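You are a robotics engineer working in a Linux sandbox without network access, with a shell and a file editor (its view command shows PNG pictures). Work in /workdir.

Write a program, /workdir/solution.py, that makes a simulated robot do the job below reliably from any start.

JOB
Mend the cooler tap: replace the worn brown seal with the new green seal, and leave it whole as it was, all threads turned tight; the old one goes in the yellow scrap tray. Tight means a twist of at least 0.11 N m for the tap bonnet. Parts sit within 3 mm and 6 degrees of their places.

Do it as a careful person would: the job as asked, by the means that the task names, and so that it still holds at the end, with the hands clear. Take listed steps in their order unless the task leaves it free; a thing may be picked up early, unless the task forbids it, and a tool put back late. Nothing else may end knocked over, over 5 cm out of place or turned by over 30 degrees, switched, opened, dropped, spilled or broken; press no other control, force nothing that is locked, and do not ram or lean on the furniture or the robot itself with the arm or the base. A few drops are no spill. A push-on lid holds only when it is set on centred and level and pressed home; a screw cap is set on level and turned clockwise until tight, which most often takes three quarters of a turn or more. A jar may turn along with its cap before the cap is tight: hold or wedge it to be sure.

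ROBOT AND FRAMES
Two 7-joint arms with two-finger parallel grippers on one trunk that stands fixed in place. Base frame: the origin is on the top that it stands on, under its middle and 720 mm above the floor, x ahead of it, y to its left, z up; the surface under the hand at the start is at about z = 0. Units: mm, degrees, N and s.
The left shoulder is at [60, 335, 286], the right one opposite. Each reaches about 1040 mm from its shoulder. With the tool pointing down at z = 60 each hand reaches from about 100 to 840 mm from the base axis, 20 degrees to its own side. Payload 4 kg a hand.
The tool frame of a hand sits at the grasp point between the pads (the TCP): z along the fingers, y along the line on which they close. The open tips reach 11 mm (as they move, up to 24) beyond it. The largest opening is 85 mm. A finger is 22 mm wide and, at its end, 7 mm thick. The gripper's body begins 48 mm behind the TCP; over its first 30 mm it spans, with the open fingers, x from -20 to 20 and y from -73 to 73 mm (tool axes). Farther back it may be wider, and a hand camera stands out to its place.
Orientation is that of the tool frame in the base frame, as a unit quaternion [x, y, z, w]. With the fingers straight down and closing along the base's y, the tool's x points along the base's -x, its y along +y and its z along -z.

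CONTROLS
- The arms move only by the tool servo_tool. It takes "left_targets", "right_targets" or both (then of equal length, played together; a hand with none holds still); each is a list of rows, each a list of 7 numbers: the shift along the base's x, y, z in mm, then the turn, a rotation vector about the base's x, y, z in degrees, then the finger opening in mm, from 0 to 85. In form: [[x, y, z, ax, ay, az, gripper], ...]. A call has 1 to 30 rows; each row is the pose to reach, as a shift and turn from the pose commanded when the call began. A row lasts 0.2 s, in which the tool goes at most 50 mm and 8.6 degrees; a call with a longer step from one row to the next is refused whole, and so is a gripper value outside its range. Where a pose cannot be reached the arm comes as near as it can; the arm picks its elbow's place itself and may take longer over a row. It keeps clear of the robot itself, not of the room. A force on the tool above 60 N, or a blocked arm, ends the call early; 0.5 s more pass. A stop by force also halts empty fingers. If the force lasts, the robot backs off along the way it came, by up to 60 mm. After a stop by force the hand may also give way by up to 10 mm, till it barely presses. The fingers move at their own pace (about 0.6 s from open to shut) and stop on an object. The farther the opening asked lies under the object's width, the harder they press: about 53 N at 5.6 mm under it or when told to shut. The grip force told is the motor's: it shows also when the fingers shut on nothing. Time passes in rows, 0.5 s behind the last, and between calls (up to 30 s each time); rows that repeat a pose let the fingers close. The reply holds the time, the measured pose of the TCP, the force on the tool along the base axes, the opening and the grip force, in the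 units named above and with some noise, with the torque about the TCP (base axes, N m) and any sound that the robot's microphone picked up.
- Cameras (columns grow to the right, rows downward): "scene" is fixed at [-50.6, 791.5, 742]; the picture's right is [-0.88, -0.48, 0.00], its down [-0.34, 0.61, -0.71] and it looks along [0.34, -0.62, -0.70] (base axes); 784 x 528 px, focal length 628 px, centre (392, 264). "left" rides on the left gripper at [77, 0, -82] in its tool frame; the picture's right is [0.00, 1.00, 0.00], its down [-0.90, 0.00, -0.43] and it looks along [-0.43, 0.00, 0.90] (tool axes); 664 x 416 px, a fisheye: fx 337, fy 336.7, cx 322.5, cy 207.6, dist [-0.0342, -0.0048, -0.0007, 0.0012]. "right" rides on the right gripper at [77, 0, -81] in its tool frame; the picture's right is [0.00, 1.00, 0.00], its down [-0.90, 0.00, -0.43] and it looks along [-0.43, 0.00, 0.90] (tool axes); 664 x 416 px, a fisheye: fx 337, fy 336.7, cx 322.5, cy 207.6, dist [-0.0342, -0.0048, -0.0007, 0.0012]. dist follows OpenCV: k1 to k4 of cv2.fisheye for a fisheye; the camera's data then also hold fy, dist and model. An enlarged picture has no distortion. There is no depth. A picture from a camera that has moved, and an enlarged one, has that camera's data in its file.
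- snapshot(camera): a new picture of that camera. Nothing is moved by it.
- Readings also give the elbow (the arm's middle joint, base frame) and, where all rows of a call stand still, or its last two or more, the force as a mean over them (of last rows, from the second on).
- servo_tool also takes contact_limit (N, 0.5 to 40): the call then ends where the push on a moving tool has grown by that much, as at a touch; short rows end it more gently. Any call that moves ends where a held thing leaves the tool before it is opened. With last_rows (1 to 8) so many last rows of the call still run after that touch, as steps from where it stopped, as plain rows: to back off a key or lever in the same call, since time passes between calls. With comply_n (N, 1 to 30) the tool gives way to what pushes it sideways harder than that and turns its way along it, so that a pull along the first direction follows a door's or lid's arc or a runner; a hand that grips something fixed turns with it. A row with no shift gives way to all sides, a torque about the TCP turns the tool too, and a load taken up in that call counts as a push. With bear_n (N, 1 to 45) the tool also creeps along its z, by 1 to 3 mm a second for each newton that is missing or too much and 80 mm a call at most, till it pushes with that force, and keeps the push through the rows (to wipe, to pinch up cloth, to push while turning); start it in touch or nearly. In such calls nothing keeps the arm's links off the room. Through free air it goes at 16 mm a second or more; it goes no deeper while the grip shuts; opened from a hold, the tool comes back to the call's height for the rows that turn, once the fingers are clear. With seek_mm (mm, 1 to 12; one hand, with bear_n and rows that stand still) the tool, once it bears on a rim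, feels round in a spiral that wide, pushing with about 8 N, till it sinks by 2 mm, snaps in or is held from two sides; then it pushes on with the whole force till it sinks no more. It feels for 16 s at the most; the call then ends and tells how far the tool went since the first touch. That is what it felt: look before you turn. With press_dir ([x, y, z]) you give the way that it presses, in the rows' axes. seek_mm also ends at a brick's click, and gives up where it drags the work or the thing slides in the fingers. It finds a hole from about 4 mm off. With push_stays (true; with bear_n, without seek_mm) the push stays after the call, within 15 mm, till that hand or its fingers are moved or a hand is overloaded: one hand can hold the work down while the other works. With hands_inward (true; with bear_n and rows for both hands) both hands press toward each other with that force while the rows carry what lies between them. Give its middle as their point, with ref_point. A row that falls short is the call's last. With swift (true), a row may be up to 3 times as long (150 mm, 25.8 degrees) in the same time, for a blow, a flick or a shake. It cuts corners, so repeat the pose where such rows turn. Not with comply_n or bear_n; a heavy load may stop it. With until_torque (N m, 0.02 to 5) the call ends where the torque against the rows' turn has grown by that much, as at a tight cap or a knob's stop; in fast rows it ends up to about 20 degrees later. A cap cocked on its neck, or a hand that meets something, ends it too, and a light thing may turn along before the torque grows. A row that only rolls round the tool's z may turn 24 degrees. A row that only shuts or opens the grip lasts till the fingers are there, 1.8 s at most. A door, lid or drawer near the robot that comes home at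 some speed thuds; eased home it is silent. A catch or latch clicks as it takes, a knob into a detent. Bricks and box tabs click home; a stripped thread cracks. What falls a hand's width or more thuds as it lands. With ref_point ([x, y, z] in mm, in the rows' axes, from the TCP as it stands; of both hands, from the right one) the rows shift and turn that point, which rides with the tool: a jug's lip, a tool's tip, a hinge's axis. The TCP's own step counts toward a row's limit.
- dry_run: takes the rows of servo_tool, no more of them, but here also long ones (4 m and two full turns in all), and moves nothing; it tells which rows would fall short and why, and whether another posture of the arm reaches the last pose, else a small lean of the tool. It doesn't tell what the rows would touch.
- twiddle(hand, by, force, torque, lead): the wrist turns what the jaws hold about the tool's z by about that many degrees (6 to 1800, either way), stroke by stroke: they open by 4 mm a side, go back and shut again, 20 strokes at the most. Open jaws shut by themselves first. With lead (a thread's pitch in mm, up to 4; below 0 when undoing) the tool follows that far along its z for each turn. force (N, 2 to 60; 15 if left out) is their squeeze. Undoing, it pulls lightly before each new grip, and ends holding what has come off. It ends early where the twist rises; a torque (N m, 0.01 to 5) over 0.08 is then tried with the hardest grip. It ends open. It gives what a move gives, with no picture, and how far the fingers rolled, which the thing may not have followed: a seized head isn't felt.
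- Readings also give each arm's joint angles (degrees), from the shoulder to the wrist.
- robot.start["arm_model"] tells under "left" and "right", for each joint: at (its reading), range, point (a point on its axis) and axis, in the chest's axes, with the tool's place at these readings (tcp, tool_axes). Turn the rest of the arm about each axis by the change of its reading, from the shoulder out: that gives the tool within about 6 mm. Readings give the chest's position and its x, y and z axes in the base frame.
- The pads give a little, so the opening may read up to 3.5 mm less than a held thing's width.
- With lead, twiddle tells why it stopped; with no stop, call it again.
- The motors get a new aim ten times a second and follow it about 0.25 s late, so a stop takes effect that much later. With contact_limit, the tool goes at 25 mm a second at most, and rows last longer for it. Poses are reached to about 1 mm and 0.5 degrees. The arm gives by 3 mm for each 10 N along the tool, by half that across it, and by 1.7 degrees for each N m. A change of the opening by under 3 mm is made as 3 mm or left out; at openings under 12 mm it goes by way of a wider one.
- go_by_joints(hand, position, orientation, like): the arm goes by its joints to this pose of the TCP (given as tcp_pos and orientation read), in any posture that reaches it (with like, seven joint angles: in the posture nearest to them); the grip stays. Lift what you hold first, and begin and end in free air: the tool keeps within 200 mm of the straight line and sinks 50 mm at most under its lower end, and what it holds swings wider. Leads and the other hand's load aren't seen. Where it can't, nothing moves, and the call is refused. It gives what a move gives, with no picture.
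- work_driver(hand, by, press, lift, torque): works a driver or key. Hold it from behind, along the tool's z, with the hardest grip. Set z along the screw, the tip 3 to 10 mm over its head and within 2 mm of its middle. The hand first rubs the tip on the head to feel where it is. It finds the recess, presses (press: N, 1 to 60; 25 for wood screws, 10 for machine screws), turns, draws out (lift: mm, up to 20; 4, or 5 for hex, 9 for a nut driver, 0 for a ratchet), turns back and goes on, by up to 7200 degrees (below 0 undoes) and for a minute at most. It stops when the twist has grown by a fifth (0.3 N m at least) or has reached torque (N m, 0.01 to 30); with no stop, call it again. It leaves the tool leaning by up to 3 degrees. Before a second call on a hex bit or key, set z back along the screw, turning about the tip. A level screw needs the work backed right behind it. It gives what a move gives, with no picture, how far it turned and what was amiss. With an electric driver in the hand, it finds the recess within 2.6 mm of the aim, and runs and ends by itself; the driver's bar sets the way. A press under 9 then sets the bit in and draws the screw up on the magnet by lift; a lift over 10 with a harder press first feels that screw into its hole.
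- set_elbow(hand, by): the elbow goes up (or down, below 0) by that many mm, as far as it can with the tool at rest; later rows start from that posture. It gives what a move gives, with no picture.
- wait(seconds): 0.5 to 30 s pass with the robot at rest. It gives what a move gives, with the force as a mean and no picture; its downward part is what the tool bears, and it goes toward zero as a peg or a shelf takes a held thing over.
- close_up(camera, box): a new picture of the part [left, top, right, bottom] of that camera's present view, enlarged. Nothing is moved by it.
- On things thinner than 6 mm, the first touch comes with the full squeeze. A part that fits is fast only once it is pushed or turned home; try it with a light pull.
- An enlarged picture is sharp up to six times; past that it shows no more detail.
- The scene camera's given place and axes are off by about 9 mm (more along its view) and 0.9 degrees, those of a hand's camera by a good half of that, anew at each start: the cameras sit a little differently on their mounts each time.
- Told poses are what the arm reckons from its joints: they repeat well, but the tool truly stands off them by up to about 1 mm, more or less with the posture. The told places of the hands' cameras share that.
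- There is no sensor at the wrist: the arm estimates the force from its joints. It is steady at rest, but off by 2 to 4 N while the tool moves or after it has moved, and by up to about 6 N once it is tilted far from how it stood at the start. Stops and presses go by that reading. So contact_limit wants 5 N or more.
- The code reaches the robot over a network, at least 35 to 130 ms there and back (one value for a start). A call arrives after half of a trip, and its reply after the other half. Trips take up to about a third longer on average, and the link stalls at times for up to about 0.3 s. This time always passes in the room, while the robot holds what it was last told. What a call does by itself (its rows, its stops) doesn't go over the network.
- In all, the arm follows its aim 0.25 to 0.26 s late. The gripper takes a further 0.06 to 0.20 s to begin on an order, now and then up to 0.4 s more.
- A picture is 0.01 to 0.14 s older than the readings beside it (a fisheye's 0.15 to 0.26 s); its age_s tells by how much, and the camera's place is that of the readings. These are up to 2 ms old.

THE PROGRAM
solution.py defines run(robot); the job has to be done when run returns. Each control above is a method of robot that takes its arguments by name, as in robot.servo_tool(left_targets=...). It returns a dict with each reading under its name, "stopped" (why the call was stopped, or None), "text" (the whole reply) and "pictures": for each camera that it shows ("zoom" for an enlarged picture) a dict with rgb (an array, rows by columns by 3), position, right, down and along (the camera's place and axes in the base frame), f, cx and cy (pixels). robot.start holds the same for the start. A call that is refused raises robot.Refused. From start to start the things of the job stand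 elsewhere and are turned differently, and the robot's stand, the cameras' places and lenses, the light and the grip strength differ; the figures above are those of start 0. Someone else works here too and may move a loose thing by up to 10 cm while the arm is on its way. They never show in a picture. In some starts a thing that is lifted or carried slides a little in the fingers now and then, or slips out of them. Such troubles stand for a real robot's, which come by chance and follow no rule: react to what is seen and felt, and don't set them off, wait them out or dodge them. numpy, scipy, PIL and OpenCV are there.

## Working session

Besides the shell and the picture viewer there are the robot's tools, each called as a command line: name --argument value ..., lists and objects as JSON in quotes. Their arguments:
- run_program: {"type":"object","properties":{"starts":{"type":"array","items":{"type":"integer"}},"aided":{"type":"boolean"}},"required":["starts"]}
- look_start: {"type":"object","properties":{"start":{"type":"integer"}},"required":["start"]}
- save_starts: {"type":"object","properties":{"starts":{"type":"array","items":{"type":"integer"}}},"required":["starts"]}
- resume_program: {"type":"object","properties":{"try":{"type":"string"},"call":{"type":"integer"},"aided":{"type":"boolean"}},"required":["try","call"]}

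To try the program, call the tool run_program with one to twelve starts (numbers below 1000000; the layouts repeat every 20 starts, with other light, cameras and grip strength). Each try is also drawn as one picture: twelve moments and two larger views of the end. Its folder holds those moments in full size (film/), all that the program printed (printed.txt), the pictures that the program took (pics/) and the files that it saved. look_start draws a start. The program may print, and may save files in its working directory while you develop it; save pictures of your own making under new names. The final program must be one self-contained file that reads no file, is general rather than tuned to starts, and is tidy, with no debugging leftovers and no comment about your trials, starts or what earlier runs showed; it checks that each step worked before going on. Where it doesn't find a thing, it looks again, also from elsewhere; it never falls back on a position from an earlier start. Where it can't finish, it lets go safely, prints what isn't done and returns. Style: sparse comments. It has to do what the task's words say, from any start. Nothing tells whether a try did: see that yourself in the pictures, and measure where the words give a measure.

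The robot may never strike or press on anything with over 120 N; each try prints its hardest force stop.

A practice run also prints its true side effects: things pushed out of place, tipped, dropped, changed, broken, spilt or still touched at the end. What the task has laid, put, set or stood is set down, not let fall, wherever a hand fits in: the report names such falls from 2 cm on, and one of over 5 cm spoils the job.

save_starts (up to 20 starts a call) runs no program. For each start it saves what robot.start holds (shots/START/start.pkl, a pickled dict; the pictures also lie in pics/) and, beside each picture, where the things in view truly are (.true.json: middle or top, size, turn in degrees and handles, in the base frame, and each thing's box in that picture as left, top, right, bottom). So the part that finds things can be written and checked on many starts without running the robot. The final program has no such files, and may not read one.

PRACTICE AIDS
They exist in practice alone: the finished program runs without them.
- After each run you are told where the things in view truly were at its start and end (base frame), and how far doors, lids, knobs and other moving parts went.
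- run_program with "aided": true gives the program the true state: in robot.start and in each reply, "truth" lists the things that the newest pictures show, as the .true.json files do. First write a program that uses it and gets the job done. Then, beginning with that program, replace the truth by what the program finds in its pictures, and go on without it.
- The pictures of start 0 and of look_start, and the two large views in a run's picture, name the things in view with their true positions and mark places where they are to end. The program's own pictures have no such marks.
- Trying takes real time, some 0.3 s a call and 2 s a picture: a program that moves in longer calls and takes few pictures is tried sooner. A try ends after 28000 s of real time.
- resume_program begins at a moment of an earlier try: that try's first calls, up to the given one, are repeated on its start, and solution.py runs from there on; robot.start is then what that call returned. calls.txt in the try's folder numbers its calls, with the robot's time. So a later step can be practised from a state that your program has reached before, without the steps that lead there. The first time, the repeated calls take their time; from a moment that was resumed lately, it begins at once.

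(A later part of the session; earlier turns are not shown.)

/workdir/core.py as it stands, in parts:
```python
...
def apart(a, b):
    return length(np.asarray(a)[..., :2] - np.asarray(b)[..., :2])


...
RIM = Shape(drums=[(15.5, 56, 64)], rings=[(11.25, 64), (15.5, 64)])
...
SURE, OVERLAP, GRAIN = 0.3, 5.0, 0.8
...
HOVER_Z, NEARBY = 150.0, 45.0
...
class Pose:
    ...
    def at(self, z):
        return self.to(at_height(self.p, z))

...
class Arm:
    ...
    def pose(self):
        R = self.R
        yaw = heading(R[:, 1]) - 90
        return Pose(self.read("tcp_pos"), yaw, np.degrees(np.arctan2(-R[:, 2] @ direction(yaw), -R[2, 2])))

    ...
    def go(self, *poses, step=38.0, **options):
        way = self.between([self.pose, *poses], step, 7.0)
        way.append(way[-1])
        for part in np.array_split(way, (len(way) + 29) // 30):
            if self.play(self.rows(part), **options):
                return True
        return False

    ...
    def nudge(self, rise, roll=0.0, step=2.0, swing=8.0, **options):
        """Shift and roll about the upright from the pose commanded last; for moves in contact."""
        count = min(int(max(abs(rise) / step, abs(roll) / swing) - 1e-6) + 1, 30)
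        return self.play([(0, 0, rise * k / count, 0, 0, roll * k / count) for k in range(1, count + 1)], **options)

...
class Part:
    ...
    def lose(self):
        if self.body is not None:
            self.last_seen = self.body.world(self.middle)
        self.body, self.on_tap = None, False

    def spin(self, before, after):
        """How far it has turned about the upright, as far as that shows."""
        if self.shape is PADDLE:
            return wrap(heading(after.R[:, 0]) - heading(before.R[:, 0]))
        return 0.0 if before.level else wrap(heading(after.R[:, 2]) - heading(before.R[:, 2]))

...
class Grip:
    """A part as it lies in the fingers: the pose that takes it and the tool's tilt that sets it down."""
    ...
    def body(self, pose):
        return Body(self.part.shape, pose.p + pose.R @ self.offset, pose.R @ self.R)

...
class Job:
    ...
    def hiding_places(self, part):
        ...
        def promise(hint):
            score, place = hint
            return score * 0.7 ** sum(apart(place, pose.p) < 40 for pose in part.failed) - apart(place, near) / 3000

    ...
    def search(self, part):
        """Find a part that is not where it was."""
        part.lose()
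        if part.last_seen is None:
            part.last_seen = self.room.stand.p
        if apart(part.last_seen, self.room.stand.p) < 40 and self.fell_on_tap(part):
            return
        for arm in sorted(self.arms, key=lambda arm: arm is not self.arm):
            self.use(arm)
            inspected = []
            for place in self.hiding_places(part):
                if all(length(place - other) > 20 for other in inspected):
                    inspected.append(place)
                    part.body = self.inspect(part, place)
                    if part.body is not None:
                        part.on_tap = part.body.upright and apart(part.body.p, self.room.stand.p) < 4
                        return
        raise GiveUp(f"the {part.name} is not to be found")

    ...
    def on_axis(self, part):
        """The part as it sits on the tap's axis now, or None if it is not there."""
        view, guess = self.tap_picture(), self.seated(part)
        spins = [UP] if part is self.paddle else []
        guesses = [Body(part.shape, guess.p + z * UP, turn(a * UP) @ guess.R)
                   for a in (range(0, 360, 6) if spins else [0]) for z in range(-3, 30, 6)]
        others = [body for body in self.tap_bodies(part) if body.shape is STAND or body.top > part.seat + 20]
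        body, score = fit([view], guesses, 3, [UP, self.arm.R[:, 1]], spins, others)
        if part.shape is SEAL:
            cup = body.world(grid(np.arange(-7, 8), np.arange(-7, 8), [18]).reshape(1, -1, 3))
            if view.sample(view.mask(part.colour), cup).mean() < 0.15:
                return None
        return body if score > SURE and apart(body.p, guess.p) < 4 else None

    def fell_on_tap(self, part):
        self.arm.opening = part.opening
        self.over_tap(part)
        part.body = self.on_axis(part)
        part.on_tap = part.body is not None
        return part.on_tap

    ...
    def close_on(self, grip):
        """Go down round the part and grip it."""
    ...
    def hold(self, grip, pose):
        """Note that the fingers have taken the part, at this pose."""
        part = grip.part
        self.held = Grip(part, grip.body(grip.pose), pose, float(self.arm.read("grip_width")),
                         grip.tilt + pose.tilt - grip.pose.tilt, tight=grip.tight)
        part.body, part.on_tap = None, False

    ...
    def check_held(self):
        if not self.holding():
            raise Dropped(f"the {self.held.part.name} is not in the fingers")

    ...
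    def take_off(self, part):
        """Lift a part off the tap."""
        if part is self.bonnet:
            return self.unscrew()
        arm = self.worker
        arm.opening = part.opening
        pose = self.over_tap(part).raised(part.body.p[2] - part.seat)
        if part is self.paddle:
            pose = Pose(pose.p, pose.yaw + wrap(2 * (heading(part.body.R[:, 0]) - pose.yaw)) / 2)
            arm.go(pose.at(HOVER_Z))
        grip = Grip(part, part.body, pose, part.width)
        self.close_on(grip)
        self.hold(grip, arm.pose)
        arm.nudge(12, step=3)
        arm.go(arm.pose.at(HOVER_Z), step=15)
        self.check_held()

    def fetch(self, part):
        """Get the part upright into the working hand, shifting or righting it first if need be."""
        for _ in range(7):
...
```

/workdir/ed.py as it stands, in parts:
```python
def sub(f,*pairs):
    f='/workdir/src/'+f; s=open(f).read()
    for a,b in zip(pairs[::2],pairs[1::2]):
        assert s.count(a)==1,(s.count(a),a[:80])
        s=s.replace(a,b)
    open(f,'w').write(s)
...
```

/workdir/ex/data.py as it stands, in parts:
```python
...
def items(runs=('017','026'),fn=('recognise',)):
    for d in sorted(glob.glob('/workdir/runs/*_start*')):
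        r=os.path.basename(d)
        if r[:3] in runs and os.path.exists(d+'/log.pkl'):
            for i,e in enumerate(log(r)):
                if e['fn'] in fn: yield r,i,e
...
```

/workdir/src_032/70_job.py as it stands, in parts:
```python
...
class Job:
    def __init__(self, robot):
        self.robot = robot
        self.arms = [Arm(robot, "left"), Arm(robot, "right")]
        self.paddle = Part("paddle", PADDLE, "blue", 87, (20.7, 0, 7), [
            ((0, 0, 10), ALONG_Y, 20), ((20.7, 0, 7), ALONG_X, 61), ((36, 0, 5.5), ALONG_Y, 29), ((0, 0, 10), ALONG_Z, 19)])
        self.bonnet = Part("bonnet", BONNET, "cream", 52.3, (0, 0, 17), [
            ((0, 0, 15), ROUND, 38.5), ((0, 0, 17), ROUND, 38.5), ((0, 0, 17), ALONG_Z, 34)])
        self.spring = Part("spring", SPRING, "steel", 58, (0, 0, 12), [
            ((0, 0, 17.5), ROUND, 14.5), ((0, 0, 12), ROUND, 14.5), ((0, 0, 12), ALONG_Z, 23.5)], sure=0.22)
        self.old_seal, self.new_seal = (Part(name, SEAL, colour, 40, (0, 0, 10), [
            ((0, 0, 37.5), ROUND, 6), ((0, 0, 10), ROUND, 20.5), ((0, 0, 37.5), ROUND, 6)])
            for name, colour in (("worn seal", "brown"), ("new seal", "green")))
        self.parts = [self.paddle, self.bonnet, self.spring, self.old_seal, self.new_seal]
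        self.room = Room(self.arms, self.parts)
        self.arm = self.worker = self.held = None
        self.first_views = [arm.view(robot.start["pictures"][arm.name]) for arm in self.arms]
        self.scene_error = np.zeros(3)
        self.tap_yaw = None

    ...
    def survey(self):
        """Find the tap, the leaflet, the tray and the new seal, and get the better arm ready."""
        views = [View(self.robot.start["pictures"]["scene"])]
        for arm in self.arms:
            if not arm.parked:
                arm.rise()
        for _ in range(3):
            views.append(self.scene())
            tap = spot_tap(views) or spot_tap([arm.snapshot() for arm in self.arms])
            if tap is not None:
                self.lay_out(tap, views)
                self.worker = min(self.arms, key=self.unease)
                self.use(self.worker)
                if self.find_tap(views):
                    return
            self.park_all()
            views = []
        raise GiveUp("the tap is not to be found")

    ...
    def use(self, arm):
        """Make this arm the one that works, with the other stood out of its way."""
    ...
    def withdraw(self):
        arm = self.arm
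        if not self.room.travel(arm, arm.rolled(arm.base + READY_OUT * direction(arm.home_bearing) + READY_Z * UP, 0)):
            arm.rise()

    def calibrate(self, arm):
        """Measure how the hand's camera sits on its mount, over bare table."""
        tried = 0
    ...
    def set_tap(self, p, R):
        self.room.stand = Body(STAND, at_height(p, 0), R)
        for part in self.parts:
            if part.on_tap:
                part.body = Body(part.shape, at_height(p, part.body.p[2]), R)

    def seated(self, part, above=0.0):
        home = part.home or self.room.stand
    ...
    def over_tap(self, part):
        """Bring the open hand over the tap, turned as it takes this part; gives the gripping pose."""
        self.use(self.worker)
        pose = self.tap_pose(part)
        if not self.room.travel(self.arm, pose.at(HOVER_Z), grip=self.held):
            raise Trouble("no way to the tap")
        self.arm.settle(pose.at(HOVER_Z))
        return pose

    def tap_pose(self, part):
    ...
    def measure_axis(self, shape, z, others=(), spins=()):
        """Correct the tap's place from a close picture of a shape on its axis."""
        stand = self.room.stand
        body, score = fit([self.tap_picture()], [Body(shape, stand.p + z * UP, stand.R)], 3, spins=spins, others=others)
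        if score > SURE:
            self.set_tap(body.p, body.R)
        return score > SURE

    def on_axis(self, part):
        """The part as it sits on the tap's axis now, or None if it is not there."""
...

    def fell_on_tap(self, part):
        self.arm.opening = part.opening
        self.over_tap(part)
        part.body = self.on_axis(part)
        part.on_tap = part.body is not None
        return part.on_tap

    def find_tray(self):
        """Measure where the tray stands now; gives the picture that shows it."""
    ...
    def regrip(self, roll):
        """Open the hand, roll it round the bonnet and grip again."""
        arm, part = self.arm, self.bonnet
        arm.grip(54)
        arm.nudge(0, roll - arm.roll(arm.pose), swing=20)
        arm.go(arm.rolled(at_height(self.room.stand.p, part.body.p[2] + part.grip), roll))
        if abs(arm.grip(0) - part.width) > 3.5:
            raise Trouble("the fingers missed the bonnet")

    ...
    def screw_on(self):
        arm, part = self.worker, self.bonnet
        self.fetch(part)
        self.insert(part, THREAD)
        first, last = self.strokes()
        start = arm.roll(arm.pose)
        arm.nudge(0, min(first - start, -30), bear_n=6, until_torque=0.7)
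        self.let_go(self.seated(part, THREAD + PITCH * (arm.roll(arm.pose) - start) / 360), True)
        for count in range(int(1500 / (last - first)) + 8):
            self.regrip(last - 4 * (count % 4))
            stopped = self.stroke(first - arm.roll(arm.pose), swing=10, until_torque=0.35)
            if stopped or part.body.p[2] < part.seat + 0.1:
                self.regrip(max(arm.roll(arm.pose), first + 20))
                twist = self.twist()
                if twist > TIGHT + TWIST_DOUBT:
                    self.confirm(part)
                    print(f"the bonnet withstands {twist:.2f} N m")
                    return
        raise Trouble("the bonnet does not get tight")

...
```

```bash
cd /workdir && grep -v "judge" runs/032_start64/printed.txt | cut -c1-200 | sed -n '/#290/,$p' | head -40; grep -E "close_on" runs/032_start64/trace.txt | tail -40 | cut -c1-260 | head -12
```

```text
[  447 #290] servo_tool {} right [249.4, 265.1, 149.6] F [-1.7, -0.4, -2.7] Tz 0.23 w 37.5 [70 51 -5 57  4 73 -2] PROVOKED: the held thing left the tool thud 
a part slipped out of the fingers; trying again
[  450 #291] MOVED tap spring [299.0, 177.0, 11.0] [273.0, 185.0, 7.0] tilt 90 yaw 163.0
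[  453 #297] fit on_axis SPRING 1 6 p [236.2 299.5  48.8] yaw -179.6 tilt 0 score 0.37 err [-36.8 114.5  53.8] 163.0 90 cpu 0.1 log 31
[  453 #297] search -> None right [239.4 298.7 150.3] 1 0  | tap spring [273.0, 185.0, 7.0] tilt 90 yaw 163.0
the fingers missed the spring; trying again
[  466 #308] fit on_axis SPRING 1 6 p [236.4 299.5  48.2] yaw -179.6 tilt 0 score 0.36 err [-36.6 114.5  53.2] 163.0 90 cpu 0.1 log 32
[  466 #308] search -> None right [238.1 298.3 149.5] 1 0  | tap spring [273.0, 185.0, 7.0] tilt 90 yaw 163.0
the fingers missed the spring; trying again
[  484 #324] fit on_axis SPRING 1 6 p [235.9 299.6  48.4] yaw -179.6 tilt 0 score 0.32 err [-37.1 114.6  53.4] 163.0 90 cpu 0.1 log 33
[  484 #324] search -> None right [239.  298.7 149.6] 1 0  | tap spring [273.0, 185.0, 7.0] tilt 90 yaw 163.0
the fingers missed the spring; trying again
[  501 #338] fit on_axis SPRING 1 6 p [236.  299.6  48.6] yaw -179.6 tilt 0 score 0.33 err [-37.  114.6  53.6] 163.0 90 cpu 0.1 log 34
[  501 #338] search -> None right [239.3 298.5 150. ] 1 0  | tap spring [273.0, 185.0, 7.0] tilt 90 yaw 163.0
the fingers missed the spring; trying again
[  515 #349] fit on_axis SPRING 1 6 p [236.  299.6  48. ] yaw -179.6 tilt 0 score 0.33 err [-37.  114.6  53. ] 163.0 90 cpu 0.1 log 35
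[  515 #349] search -> None right [239.1 298.3 150.2] 1 0  | tap spring [273.0, 185.0, 7.0] tilt 90 yaw 163.0
the fingers missed the spring; trying again
[  528 #359] fit on_axis SPRING 1 6 p [235.9 299.6  48.1] yaw -179.6 tilt 0 score 0.33 err [-37.1 114.6  53.1] 163.0 90 cpu 0.1 log 36
[  528 #359] search -> None right [239.3 298.8 150.2] 1 0  | tap spring [273.0, 185.0, 7.0] tilt 90 yaw 163.0
the fingers missed the spring; trying again
[  542 #370] fit on_axis SPRING 1 6 p [236.  299.6  48.4] yaw -179.6 tilt 0 score 0.36 err [-37.  114.6  53.4] 163.0 90 cpu 0.1 log 37
[  542 #370] search -> None right [239.  298.5 150.5] 1 0  | tap spring [273.0, 185.0, 7.0] tilt 90 yaw 163.0
the fingers missed the spring; trying again
[  560 #384] fit on_axis SPRING 1 6 p [236.  299.6  48.4] yaw -179.6 tilt 0 score 0.33 err [-37.  114.6  53.4] 163.0 90 cpu 0.1 log 38
[  560 #384] search -> None right [239.7 298.7 150.2] 1 0  | tap spring [273.0, 185.0, 7.0] tilt 90 yaw 163.0
the fingers missed the spring; trying again
[  578 #400] fit on_axis SPRING 1 6 p [236.2 299.5  47.9] yaw -179.6 tilt 0 score 0.34 err [-36.8 114.5  52.9] 163.0 90 cpu 0.1 log 39
[  578 #400] search -> None right [239.1 298.4 149.5] 1 0  | tap spring [273.0, 185.0, 7.0] tilt 90 yaw 163.0
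the fingers missed the spring; trying again
[  596 #414] fit on_axis SPRING 1 6 p [235.9 299.6  48.3] yaw -179.6 tilt 0 score 0.33 err [-37.1 114.6  53.3] 163.0 90 cpu 0.1 log 40
[  596 #414] search -> None right [239.9 298.6 150.4] 1 0  | tap spring [273.0, 185.0, 7.0] tilt 90 yaw 163.0
the fingers missed the spring; trying again
[  612 #426] fit on_axis SPRING 1 6 p [236.  299.6  48.4] yaw -179.6 tilt 0 score 0.35 err [-37.  114.6  53.4] 163.0 90 cpu 0.1 log 41
[  612 #426] search -> None right [239.7 298.6 149.3] 1 0  | tap spring [273.0, 185.0, 7.0] tilt 90 yaw 163.0
the fingers missed the spring; trying again
[  630 #440] fit on_axis SPRING 1 6 p [236.  299.6  48.9] yaw -179.6 tilt 0 score 0.37 err [-37.  114.6  53.9] 163.0 90 cpu 0.1 log 42
[  630 #440] search -> None right [239.4 298.  150.4] 1 0  | tap spring [273.0, 185.0, 7.0] tilt 90 yaw 163.0
the fingers missed the spring; trying again
Stopped: the fingers missed the spring. Not done: put the spring in, screw the bonnet tight, press the paddle on.
#50 t76 go/close_on servo_tool right [239.2, 298.7, 114.0] F[0.4, -1.9, -1.4] T[0.45, 0.21, 0.14] w42.8 j[ 78  57  11  50 -10  74 -69] | pad[217.0, 300.0, 97.0]/0 bon[238.0, 300.0, 69.0]/0 new[162.0, 453.0, 31.0]/0 
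#72 t112 go/close_on servo_tool right [239.1, 298.6, 82.8] F[-0.3, 0.6, 0.3] T[0.25, 0.12, 0.26] w61.6 j[  81   59   18   52  -17   71 -122] | pad[383.0, 12.0, 10.0]/0 bon[238.0, 300.0, 69.0]/0 spr[238.0, 301.0, 70.0]/0 wor[238.0, 301.0, 71.0]/0 new[162.0, 453
#116 t201 go/close_on servo_tool right [239.1, 299.5, 91.5] F[-0.3, -1.3, -0.5] T[0.34, -0.16, 0.18] w37.3 j[77 59  8 51 -7 71  4] | pad[383.0, 12.0, 10.0]/0 bon[139.0, 181.0, 17.0]/0 spr[238.0, 300.0, 70.0]/0 wor[238.0, 300.0, 71.0]/0 new[162.0, 453.0, 31.0]/
#136 t229 go/close_on servo_tool right [239.5, 299.0, 94.0] F[0.4, 0.9, -1.6] T[0.05, 0.2, 0.12] w29.2 j[76 58  6 51 -6 71  4] | pad[383.0, 12.0, 10.0]/0 bon[139.0, 181.0, 17.0]/0 spr[340.0, -39.0, 12.0]/0 wor[238.0, 300.0, 71.0]/0 new[162.0, 453.0, 31.0]/0 
#167 t274 go/close_on servo_tool right [168.8, 446.3, 51.5] F[2.1, -2.7, 0.4] T[0.36, 0.27, 0.07] w28.8 j[ 67  74 -21  34  -7  59  68] | pad[383.0, 12.0, 10.0]/0 bon[139.0, 181.0, 17.0]/0 spr[340.0, -39.0, 12.0]/0 wor[259.0, 80.0, 35.0]/0 new[162.0, 453.0, 31.
#208 t334 go/close_on servo_tool right [441.0, 39.3, 54.2] F[0.0, -0.3, -0.9] T[0.32, 0.1, 0.04] w28.8 j[44 46  1 87 -1 47 18] | pad[383.0, 12.0, 10.0]/0 bon[139.0, 181.0, 17.0]/0 spr[340.0, -39.0, 12.0]/0 wor[259.0, 80.0, 35.0]/0 new[440.0, 41.0, 31.0]/0 
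#239 t378 go/close_on servo_tool right [341.1, -40.4, 34.0] F[-0.2, -0.6, -1.5] T[0.29, 0.04, 0.23] w38.0 j[ 48  37   3 114  -4  28   2] | pad[383.0, 12.0, 10.0]/0 bon[139.0, 181.0, 17.0]/0 spr[340.0, -39.0, 12.0]/0 wor[259.0, 80.0, 35.0]/0 new[239.0, 300.0, 7
#262 t407 go/close_on servo_tool right [238.6, 298.7, 92.6] F[0.7, 0.2, 0.1] T[0.06, 0.1, 0.05] w38.0 j[73 58 -4 52  4 70 -1] | pad[383.0, 12.0, 10.0]/0 bon[139.0, 181.0, 17.0]/0 spr[240.0, 299.0, 70.0]/0 wor[259.0, 80.0, 35.0]/0 new[238.0, 300.0, 71.0]/0 
#286 t441 go/close_on servo_tool right [339.3, -39.0, 33.5] F[0.2, 0.0, 0.4] T[0.12, 0.01, 0.18] w37.5 j[ 47  38   1 114  -1  29   0] | pad[383.0, 12.0, 10.0]/0 bon[139.0, 181.0, 17.0]/0 spr[339.0, -38.0, 12.0]/0 wor[259.0, 80.0, 35.0]/0 new[239.0, 300.0, 71.0
#298 t457 go/close_on servo_tool right [239.6, 298.8, 82.3] F[-0.6, -0.4, 0.9] T[0.38, -0.08, 0.13] w37.5 j[72 59 -6 52  5 69 -2] | pad[383.0, 12.0, 10.0]/0 bon[139.0, 181.0, 17.0]/0 spr[273.0, 185.0, 7.0]/90 wor[259.0, 80.0, 35.0]/0 new[239.0, 300.0, 71.0]/0 
#314 t475 go/close_on servo_tool right [239.9, 298.6, 82.4] F[-0.4, 1.3, -0.2] T[0.04, 0.02, 0.21] w37.5 j[72 59 -6 51  5 70 -2] | pad[383.0, 12.0, 10.0]/0 bon[139.0, 181.0, 17.0]/0 spr[273.0, 185.0, 7.0]/90 wor[259.0, 80.0, 35.0]/0 new[239.0, 300.0, 71.0]/0 
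#328 t492 go/close_on servo_tool right [238.9, 299.0, 82.0] F[0.0, -0.2, -0.4] T[0.06, -0.01, 0.07] w37.5 j[72 60 -6 51  5 70 -2] | pad[383.0, 12.0, 10.0]/0 bon[139.0, 181.0, 17.0]/0 spr[273.0, 185.0, 7.0]/90 wor[259.0, 80.0, 35.0]/0 new[239.0, 300.0, 71.0]/0 
```

```bash
cd /workdir && grep -v "judge" runs/032_start81/printed.txt | cut -c1-200 | tail -18; for d in runs/03[0-2]_* runs/027_*; do grep -h "on_axis PADDLE" $d/printed.txt | tail -1 | awk '{for(i=1;i<=NF;i++){if($i=="yaw")y=$(i+1); if($i=="cpu")t=$(i-2)}; printf "%.1f ", ((y-(t-90)+540)%360)-180}'; done
```

```text
[  954 #634] search -> None right [259.4 156.1 137. ] 112 0  | blue tap paddle [259.0, 155.0, 10.0] tilt 0 yaw -76.0
[  967 #637] go_by_joints {} right [506.8, -137.5, 656.2] F [-0.9, 1.3, 0.0] Tz -0.12 w 42.9 [28  4  5 50 -1 85  1]   
[  969 #638] go_by_joints {} right [474.5, -151.3, 1082.6] F [1.3, 2.5, -0.6] Tz -0.04 w 42.9 [26  2  4 24 -2 46  1]   
[  972 #639] go_by_joints {} left [456.8, 49.0, 656.7] F [0.0, -1.8, -1.3] Tz 0.31 w 53.7 [36  4  1 50  0 85  0]   
[  974 #640] go_by_joints {} left [402.0, 86.9, 430.0] F [-0.4, -2.0, 1.7] Tz -0.06 w 53.7 [35 15  0 66  0 99  0]   
[  978 #645] fit track PADDLE 1 5 p [279.5 159.7   0. ] yaw -166.1 tilt 0 score 0.67 err [ 0.4 -0.3 -0.4] -76.0 0 cpu 0.8 log 83
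[  978 #645] fit track PADDLE 1 144 p [279.5 159.7   0. ] yaw -166.0 tilt 0 score 0.67 err [ 0.4 -0.4 -0.4] -76.0 0 cpu 1.8 log 84
[  986 #649] fit track PADDLE 1 5 p [279.2 159.8   0. ] yaw -166.1 tilt 0 score 0.67 err [ 0.  -0.2 -0.4] -76.0 0 cpu 0.7 log 85
[  986 #649] fit track PADDLE 1 144 p [279.1 159.8   0. ] yaw -166.0 tilt 0 score 0.67 err [-0.  -0.2 -0.4] -76.0 0 cpu 1.3 log 86
[  999 #655] pick -> True left [279.1 159.9 150.4] 51 0  | blue tap paddle [259.0, 154.0, 134.0] tilt 3 yaw -73.0
[ 1011 #663] servo_tool {'contact_limit': 7} left [188.0, -0.6, 113.9] F [-2.5, 0.2, 2.8] Tz 0.12 w 20.0 [ 64  23  -6 120   4  38 -74] stopped in row 12 (left hand): TOUCH  
[ 1011 #663] insert -> [188.5  -0.3 113.1] left [188.   -0.6 113.9] 70 0  | blue tap paddle [167.0, -2.0, 97.0] tilt 3 yaw -86.0
[ 1014 #664] SLID blue tap paddle [-20.9   1.   16.4   3. ] [-21.5   0.5  13.6   0. ] at [188.4, -0.2, 110.7]
[ 1014 #664] servo_tool {'contact_limit': 30} left [188.4, -0.2, 110.7] F [-2.3, -0.6, 0.8] Tz 0.19 w 20.0 [ 64  24  -6 120   5  37 -74] stopped in row 12 (left hand): TOUCH snap 
[ 1020 #672] fit on_axis PADDLE 1 360 p [187.9  -0.3  87. ] yaw -176.0 tilt 0 score 0.67 err [ 0.2 -0.8 -0.5] -86.0 0 cpu 1.0 log 87
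done: press the paddle on
[ 1027 #675] END real 1266 | blue tap paddle [167.0, -1.0, 97.0] tilt 0 yaw -86.0 tap bonnet [188.0, 0.0, 69.0] tilt 0 yaw -8.0 tap spring [189.0, 0.0, 70.0] tilt 0 yaw -97.0 worn brown seal [207.0, -
                                                                                                                                                                                                        
-0.2 0.2 -0.4 0.2 -0.4 -0.6 0.6 0.6 0.8 -0.4 0.2 0.2 -0.2 0.2 -121.0 -63.8 0.2 0.0 0.4 0.4 0.8 0.0 -0.4 0.6 0.4 -0.6 0.0 0.2 -0.2 0.0 0.2 
```

```bash
cd /workdir && cat runs/0{28,29,30,31,32}_*/printed.txt | grep "fit on_axis" | python3 -c "
import sys,re,collections
import numpy as np
S=collections.defaultdict(list)
for l in sys.stdin:
    m=re.search(r'on_axis (\w+) .*? p \[(.*?)\] .*score ([\d.]+) err \[(.*?)\]',l)
    if not m: continue
    p=np.array(m[2].split(),float); e=np.array(m[4].split(),float)
    S[m[1],bool(np.abs(e).max()<12)].append((float(m[3]),p[2],e[2]))
for k,v in sorted(S.items()):
    v=np.array(v); print(k,len(v),'score',np.percentile(v[:,0],[0,5,50,95,100]).round(2),'z',np.percentile(v[:,1],[0,5,50,95,100]).round(1),'ez',np.percentile(v[:,2],[0,5,50,95,100]).round(1))
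    if not k[1]: print('    ',[(a,b) for a,b,c in v if a>.25])
"
```

```text
('BONNET', False) 1 score [0.08 0.08 0.08 0.08 0.08] z [49. 49. 49. 49. 49.] ez [46. 46. 46. 46. 46.]
     []
('BONNET', True) 50 score [0.37 0.37 0.47 0.52 0.54] z [51.4 51.6 52.1 61.  61.8] ez [-0.6 -0.4  0.1  0.9  0.9]
('PADDLE', False) 12 score [0.08 0.09 0.12 0.2  0.23] z [71.  71.2 74.6 79.1 80.7] ez [70.  70.5 74.3 79.3 80.3]
     []
('PADDLE', True) 50 score [0.54 0.63 0.65 0.67 0.68] z [86.4 86.6 87.  87.5 89.4] ez [-1.1 -0.8 -0.4  0.1  1.9]
('SEAL', False) 2 score [0.17 0.17 0.18 0.2  0.2 ] z [45.2 45.2 45.3 45.4 45.4] ez [39.7 41.  52.8 64.6 65.9]
     []
('SEAL', True) 25 score [0.11 0.47 0.51 0.53 0.53] z [38.1 39.1 39.7 40.8 49.4] ez [-6.1 -2.2 -0.9  0.   0.3]
('SPRING', False) 13 score [0.28 0.3  0.33 0.37 0.37] z [47.9 48.  48.4 53.6 60.7] ez [52.9 53.  53.4 58.6 65.7]
     [(np.float64(0.37), np.float64(48.8)), (np.float64(0.36), np.float64(48.2)), (np.float64(0.32), np.float64(48.4)), (np.float64(0.33), np.float64(48.6)), (np.float64(0.33), np.float64(48.0)), (np.float64(0.33), np.float64(48.1)), (np.float64(0.36), np.float64(48.4)), (np.float64(0.33), np.float64(48.4)), (np.float64(0.34), np.float64(47.9)), (np.float64(0.33), np.float64(48.3)), (np.float64(0.35), np.float64(48.4)), (np.float64(0.37), np.float64(48.9)), (np.float64(0.28), np.float64(60.7))]
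('SPRING', True) 61 score [0.43 0.48 0.55 0.62 0.63] z [53.6 54.4 57.  59.4 61.6] ez [-4.4 -3.6 -1.   1.4  3.6]
('STEM', False) 11 score [0.01 0.02 0.05 0.52 0.54] z [28.2 29.4 40.9 67.5 68.1] ez [-25.  -18.6  58.4  75.9  88.6]
     [(np.float64(0.51), np.float64(28.2)), (np.float64(0.54), np.float64(40.9))]
('STEM', True) 36 score [0.23 0.51 0.54 0.58 0.6 ] z [30.6 31.2 39.6 40.5 40.6] ez [-9.9 -9.4 -0.9  0.   0.1]
```

```bash
cd /workdir && cat > /tmp/e1.py <<'E'
from ed import *
sub('70_job.py',
"""        return body if score > SURE and apart(body.p, guess.p) < 4 else None
""","""        return body if score > SURE and apart(body.p, guess.p) < 4 and body.p[2] > part.seat - 7 else None
""",
"""        part.lose()
        if part.last_seen is None:
            part.last_seen = self.room.stand.p
        if apart(part.last_seen, self.room.stand.p) < 40 and self.fell_on_tap(part):
            return
""","""        tap = self.room.stand.p
        part.lose()
        if part.last_seen is None:
            part.last_seen = tap
        if apart(part.last_seen, tap) < 40 and part.misses(tap, 10) < 2 and self.fell_on_tap(part):
            return
""",
"part.on_tap = part.body.upright and apart(part.body.p, self.room.stand.p) < 4","part.on_tap = part.body.upright and apart(part.body.p, tap) < 4",
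"score * 0.7 ** sum(apart(place, pose.p) < 40 for pose in part.failed) - apart","score * 0.7 ** part.misses(place, 40) - apart",
"""        grip = Grip(part, part.body, pose, part.width)
        self.close_on(grip)
        self.hold(grip, arm.pose)
        arm.nudge(12, step=3)
        arm.go(arm.pose.at(HOVER_Z), step=15)
        self.check_held()
""","""        grip = Grip(part, part.body, pose, part.width)
        part.failed.append(pose)
        self.close_on(grip)
        part.failed.pop()
        self.hold(grip, arm.pose)
        arm.nudge(12, step=3)
        arm.go(arm.pose.at(HOVER_Z), step=15)
        self.check_held()
""")
sub('60_room.py',
"""    def spin(self, before, after):
""","""    def misses(self, point, within):
        \"\"\"How many grips have failed near the point.\"\"\"
        return sum(apart(point, pose.p) < within for pose in self.failed)

    def spin(self, before, after):
""")
E
PYTHONPATH=. python3 /tmp/e1.py && cat build.py && python3 build.py && python3 -m pyflakes core.py 2>&1 | head; awk 'length>125{c++} END{print c, "lines > 125"}' core.py; awk '{ if (length>m) m=length } END {print m}' core.py
```

```text
import glob,sys
parts=[open(f).read().strip('\n') for f in sorted(glob.glob('/workdir/src/[0-9]*.py'))]
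open('/workdir/core.py','w').write('\n\n\n'.join(parts)+'\n')
if len(sys.argv)>1:
    extra=[] if sys.argv[1]=='final' else [open(f'/workdir/src/{n}.py').read() for n in sys.argv[1:]]
    open('/workdir/solution.py','w').write('\n\n\n'.join(parts+extra)+'\n')
python3.13: No module named pyflakes
8 lines > 125
135
```

```bash
cd /workdir && cat > /tmp/e1.py <<'E'
from ed import *
sub('70_job.py',
"""        self.use(self.worker)
        pose = self.tap_pose(part)
""","""        self.use(self.worker)
        if self.held is None:
            self.arm.opening = part.opening
        pose = self.tap_pose(part)
""",
"""        \"\"\"Bring the open hand over the tap,""","""        \"\"\"Bring the hand over the tap,""",
"""    def fell_on_tap(self, part):
        self.arm.opening = part.opening
""","""    def fell_on_tap(self, part):
""",
"""        arm = self.worker
        arm.opening = part.opening
        pose = self.over_tap(part).raised""","""        arm = self.worker
        pose = self.over_tap(part).raised""",
"""        if part.on_tap:
            self.arm.opening = part.opening
            self.over_tap(part)
            if part is self.spring:""","""        if part.on_tap:
            self.over_tap(part)
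            if part is self.spring:""",
"""        arm, part = self.arm, self.bonnet
        arm.opening = part.opening
        self.over_tap(part)
""","""        arm, part = self.worker, self.bonnet
        self.over_tap(part)
""",
"""                self.arm.opening = part.opening
                self.over_tap(part)
                self.measure_axis(RIM""","""                self.over_tap(part)
                self.measure_axis(RIM""",
"""        self.over_tap(part)
        part.body = self.on_axis(part)
        part.on_tap = part.body is not None
        part.last_seen = self.room.stand.p
        if not part.on_tap or part.body.p[2] > part.seat + within:
""","""        part.last_seen = self.room.stand.p
        if not self.seen_on_tap(part) or part.body.p[2] > part.seat + within:
""",
"def fell_on_tap(self","def seen_on_tap(self",
"and self.fell_on_tap(part)","and self.seen_on_tap(part)",
"""        arm = self.arm
        if arm is None:
            return
        if self.held is not None and (isinstance""","""        arm = self.arm
        if arm is None:
            if self.worker is not None:
                self.use(self.worker)
            return
        if self.held is not None and (isinstance""")
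E
PYTHONPATH=. python3 /tmp/e1.py && python3 build.py && awk 'length>120{print FILENAME": "FNR": "length": "$0}' src/[0-9]*.py
```

```text
src/20_shapes.py: 20: 124:         points = [(r - inset) * direction(a) + z * UP for r, z0, z1 in drums for z in np.linspace(z0 + inset, z1 - inset, 3)
src/20_shapes.py: 22: 125:         return np.array(points + [p for low, high in self.boxes for p in itertools.product(*zip(low + inset, high - inset))])
src/20_shapes.py: 30: 126:         return gap if self.bore is None else np.maximum(gap, np.minimum(self.bore[0] - radial, points[..., 2] - self.bore[1]))
src/20_shapes.py: 137: 124: BONNET = Shape(drums=[(19.5, 0, 29.4), (18.5, 29.4, 34)], rings=[(15.5, 0), (19.4, 0), (19.4, 31), (18.6, 34), (4.2, 34.3)])
src/20_shapes.py: 169: 122:         for x, near, far, end in ((11, 0, 7.5, tip), (10, 5, 15, tip - 4), (15, 5, 24, tip - 22), (20, -4, 36, tip - 38)):
src/20_shapes.py: 179: 122:         balls += [(45, side * 20, -165, 32), (0, side * (48 + width / 9), -68, 19), (0, side * (half + 17), tip - 50, 15)]
src/30_view.py: 3: 125: HUES = {"blue": (200, 245, 0.4, 1), "green": (105, 170, 0.35, 1), "yellow": (34, 60, 0.65, 1), "brown": (18, 38, 0.33, 0.64)}
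src/30_view.py: 91: 125:             fine, coarse = (cv2.GaussianBlur(np.log(self.rgb.mean(2) + 8), (0, 0), k * max(scale, 1.7)) for k in (0.25, 0.8))
src/30_view.py: 93: 127:             return (cv2.GaussianBlur(striped, (0, 0), 2.5 * scale) > 0.5) & (cv2.GaussianBlur(saturation, (0, 0), scale) < 0.2)
src/30_view.py: 148: 122:     inside = np.array([y * side + 5 * slope for y in along] + [s * 205 * side + h * slope for s in (-1, 1) for h in rise])
src/30_view.py: 166: 127:             edge = view.sample(paper, put(inside - outward * gap / 2)) * view.sample(table, put(inside + outward * (gap + 12)))
src/40_fit.py: 30: 135:             field = view.edge_field(np.clip(step, 0.5, GRAIN if body.shape.ribs else np.inf) * view.focal[0] / length(body.p - view.p))
src/40_fit.py: 58: 122:     coarse = sorted((best_shift(guess, wide, int(np.ceil(reach / wide))) for guess in guesses), key=lambda item: -item[0])
src/50_arm.py: 35: 124:         return length(self.p - other.p) < distance and abs(wrap(self.yaw - other.yaw)) + abs(self.tilt - other.tilt) < angle
src/50_arm.py: 101: 126:         reached = (262 < span) & (span < 729) & (crook > 5) & (flex < 112) & (roll < 152) & (lean > -25) & (reach[:, 0] > -60)
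src/60_room.py: 40: 121:         """Poses round a point in all attitudes; a spring is alike at both ends, and a seal does not rest on its stem."""
src/60_room.py: 81: 123:                 grips.append(Grip(self, body, grip.pose.raised(rise), hold[2], cost=2 * abs(slide) + 5 * rise, tight=True))
src/60_room.py: 86: 125:         ends = [body, Body(self.shape, body.world(2 * self.middle), body.R @ turn([180, 0, 0]))][:1 + (self.shape is SPRING)]
src/60_room.py: 91: 130:                 tilt = np.degrees(np.arctan2(axis[0], -axis[2])) if end.R[2, 2] > -0.7 else pose.tilt - np.copysign(90, pose.tilt)
src/60_room.py: 234: 122:                 along = self.cost(arm, [start] + arm.between([poses[i], poses[j]], 15, 8), width, grip=grip, leaving=True)
src/60_room.py: 261: 121:         costs += np.maximum(80 - room, 0) / 3 + 60 * (room < 45) + np.where(apart(points, self.stand.p) > 450, np.inf, 0)
src/70_job.py: 14: 124:             ((0, 0, 10), ALONG_Y, 20), ((20.7, 0, 7), ALONG_X, 61), ((36, 0, 5.5), ALONG_Y, 29), ((0, 0, 10), ALONG_Z, 19)])
src/70_job.py: 138: 122:         """Bring the hand's camera over a point, to a place that suits, and take a wide picture; None if there is none."""
src/70_job.py: 185: 121:         alike, resting = [before.turned(a * UP) for a in range(-20, 21, 10)], part.resting(point, self.room.floor(point))
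src/70_job.py: 187: 127:             fit(views, guesses, reach, LEVEL, [UP], self.room.screens(part, self.arm), colour) for guesses in (alike, resting))
src/70_job.py: 217: 121:             body, score = fit([view], part.resting(point, self.room.floor(point)), 20, others=others, colour=part.colour)
src/70_job.py: 285: 124:         poses = [Pose(point, yaw) for yaw in (heading(stand.R[:, 0]) + np.array([0, 180]) if part is self.paddle else YAWS)]
src/70_job.py: 330: 121:             for blob in sorted(wide.blobs("yellow", 15, 1500, 25000) if wide else [], key=lambda b: apart(b, place))[:2]:
src/70_job.py: 355: 128:                     known[kind] = min((option[0] for option in self.placings(arm, grip, spots)), default=np.inf) if spots else 0
src/70_job.py: 364: 123:         costs = self.room.access(arm, poses, grip.opening, [grip.part.body]) + arm.rolling(poses) + [o[0] for o in options]
src/70_job.py: 376: 123:         for cost, _, later in self.plans([self.worker] if upright else self.arms, list(sources), () if upright else spots):
src/70_job.py: 535: 123:                   and not self.in_tray(other) and apart(other.body.world(other.middle), part.body.world(part.middle)) < 70]
src/70_job.py: 574: 122:         runs = [(min(j - i, 24), -costs[i:j + 1].max(), i, j) for i in range(len(rolls)) for j in range(i + 4, len(rolls))
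src/70_job.py: 653: 122:         return self.room.tray is not None and self.room.tray.shape is TRAY and part.body is not None and not part.on_tap \
```

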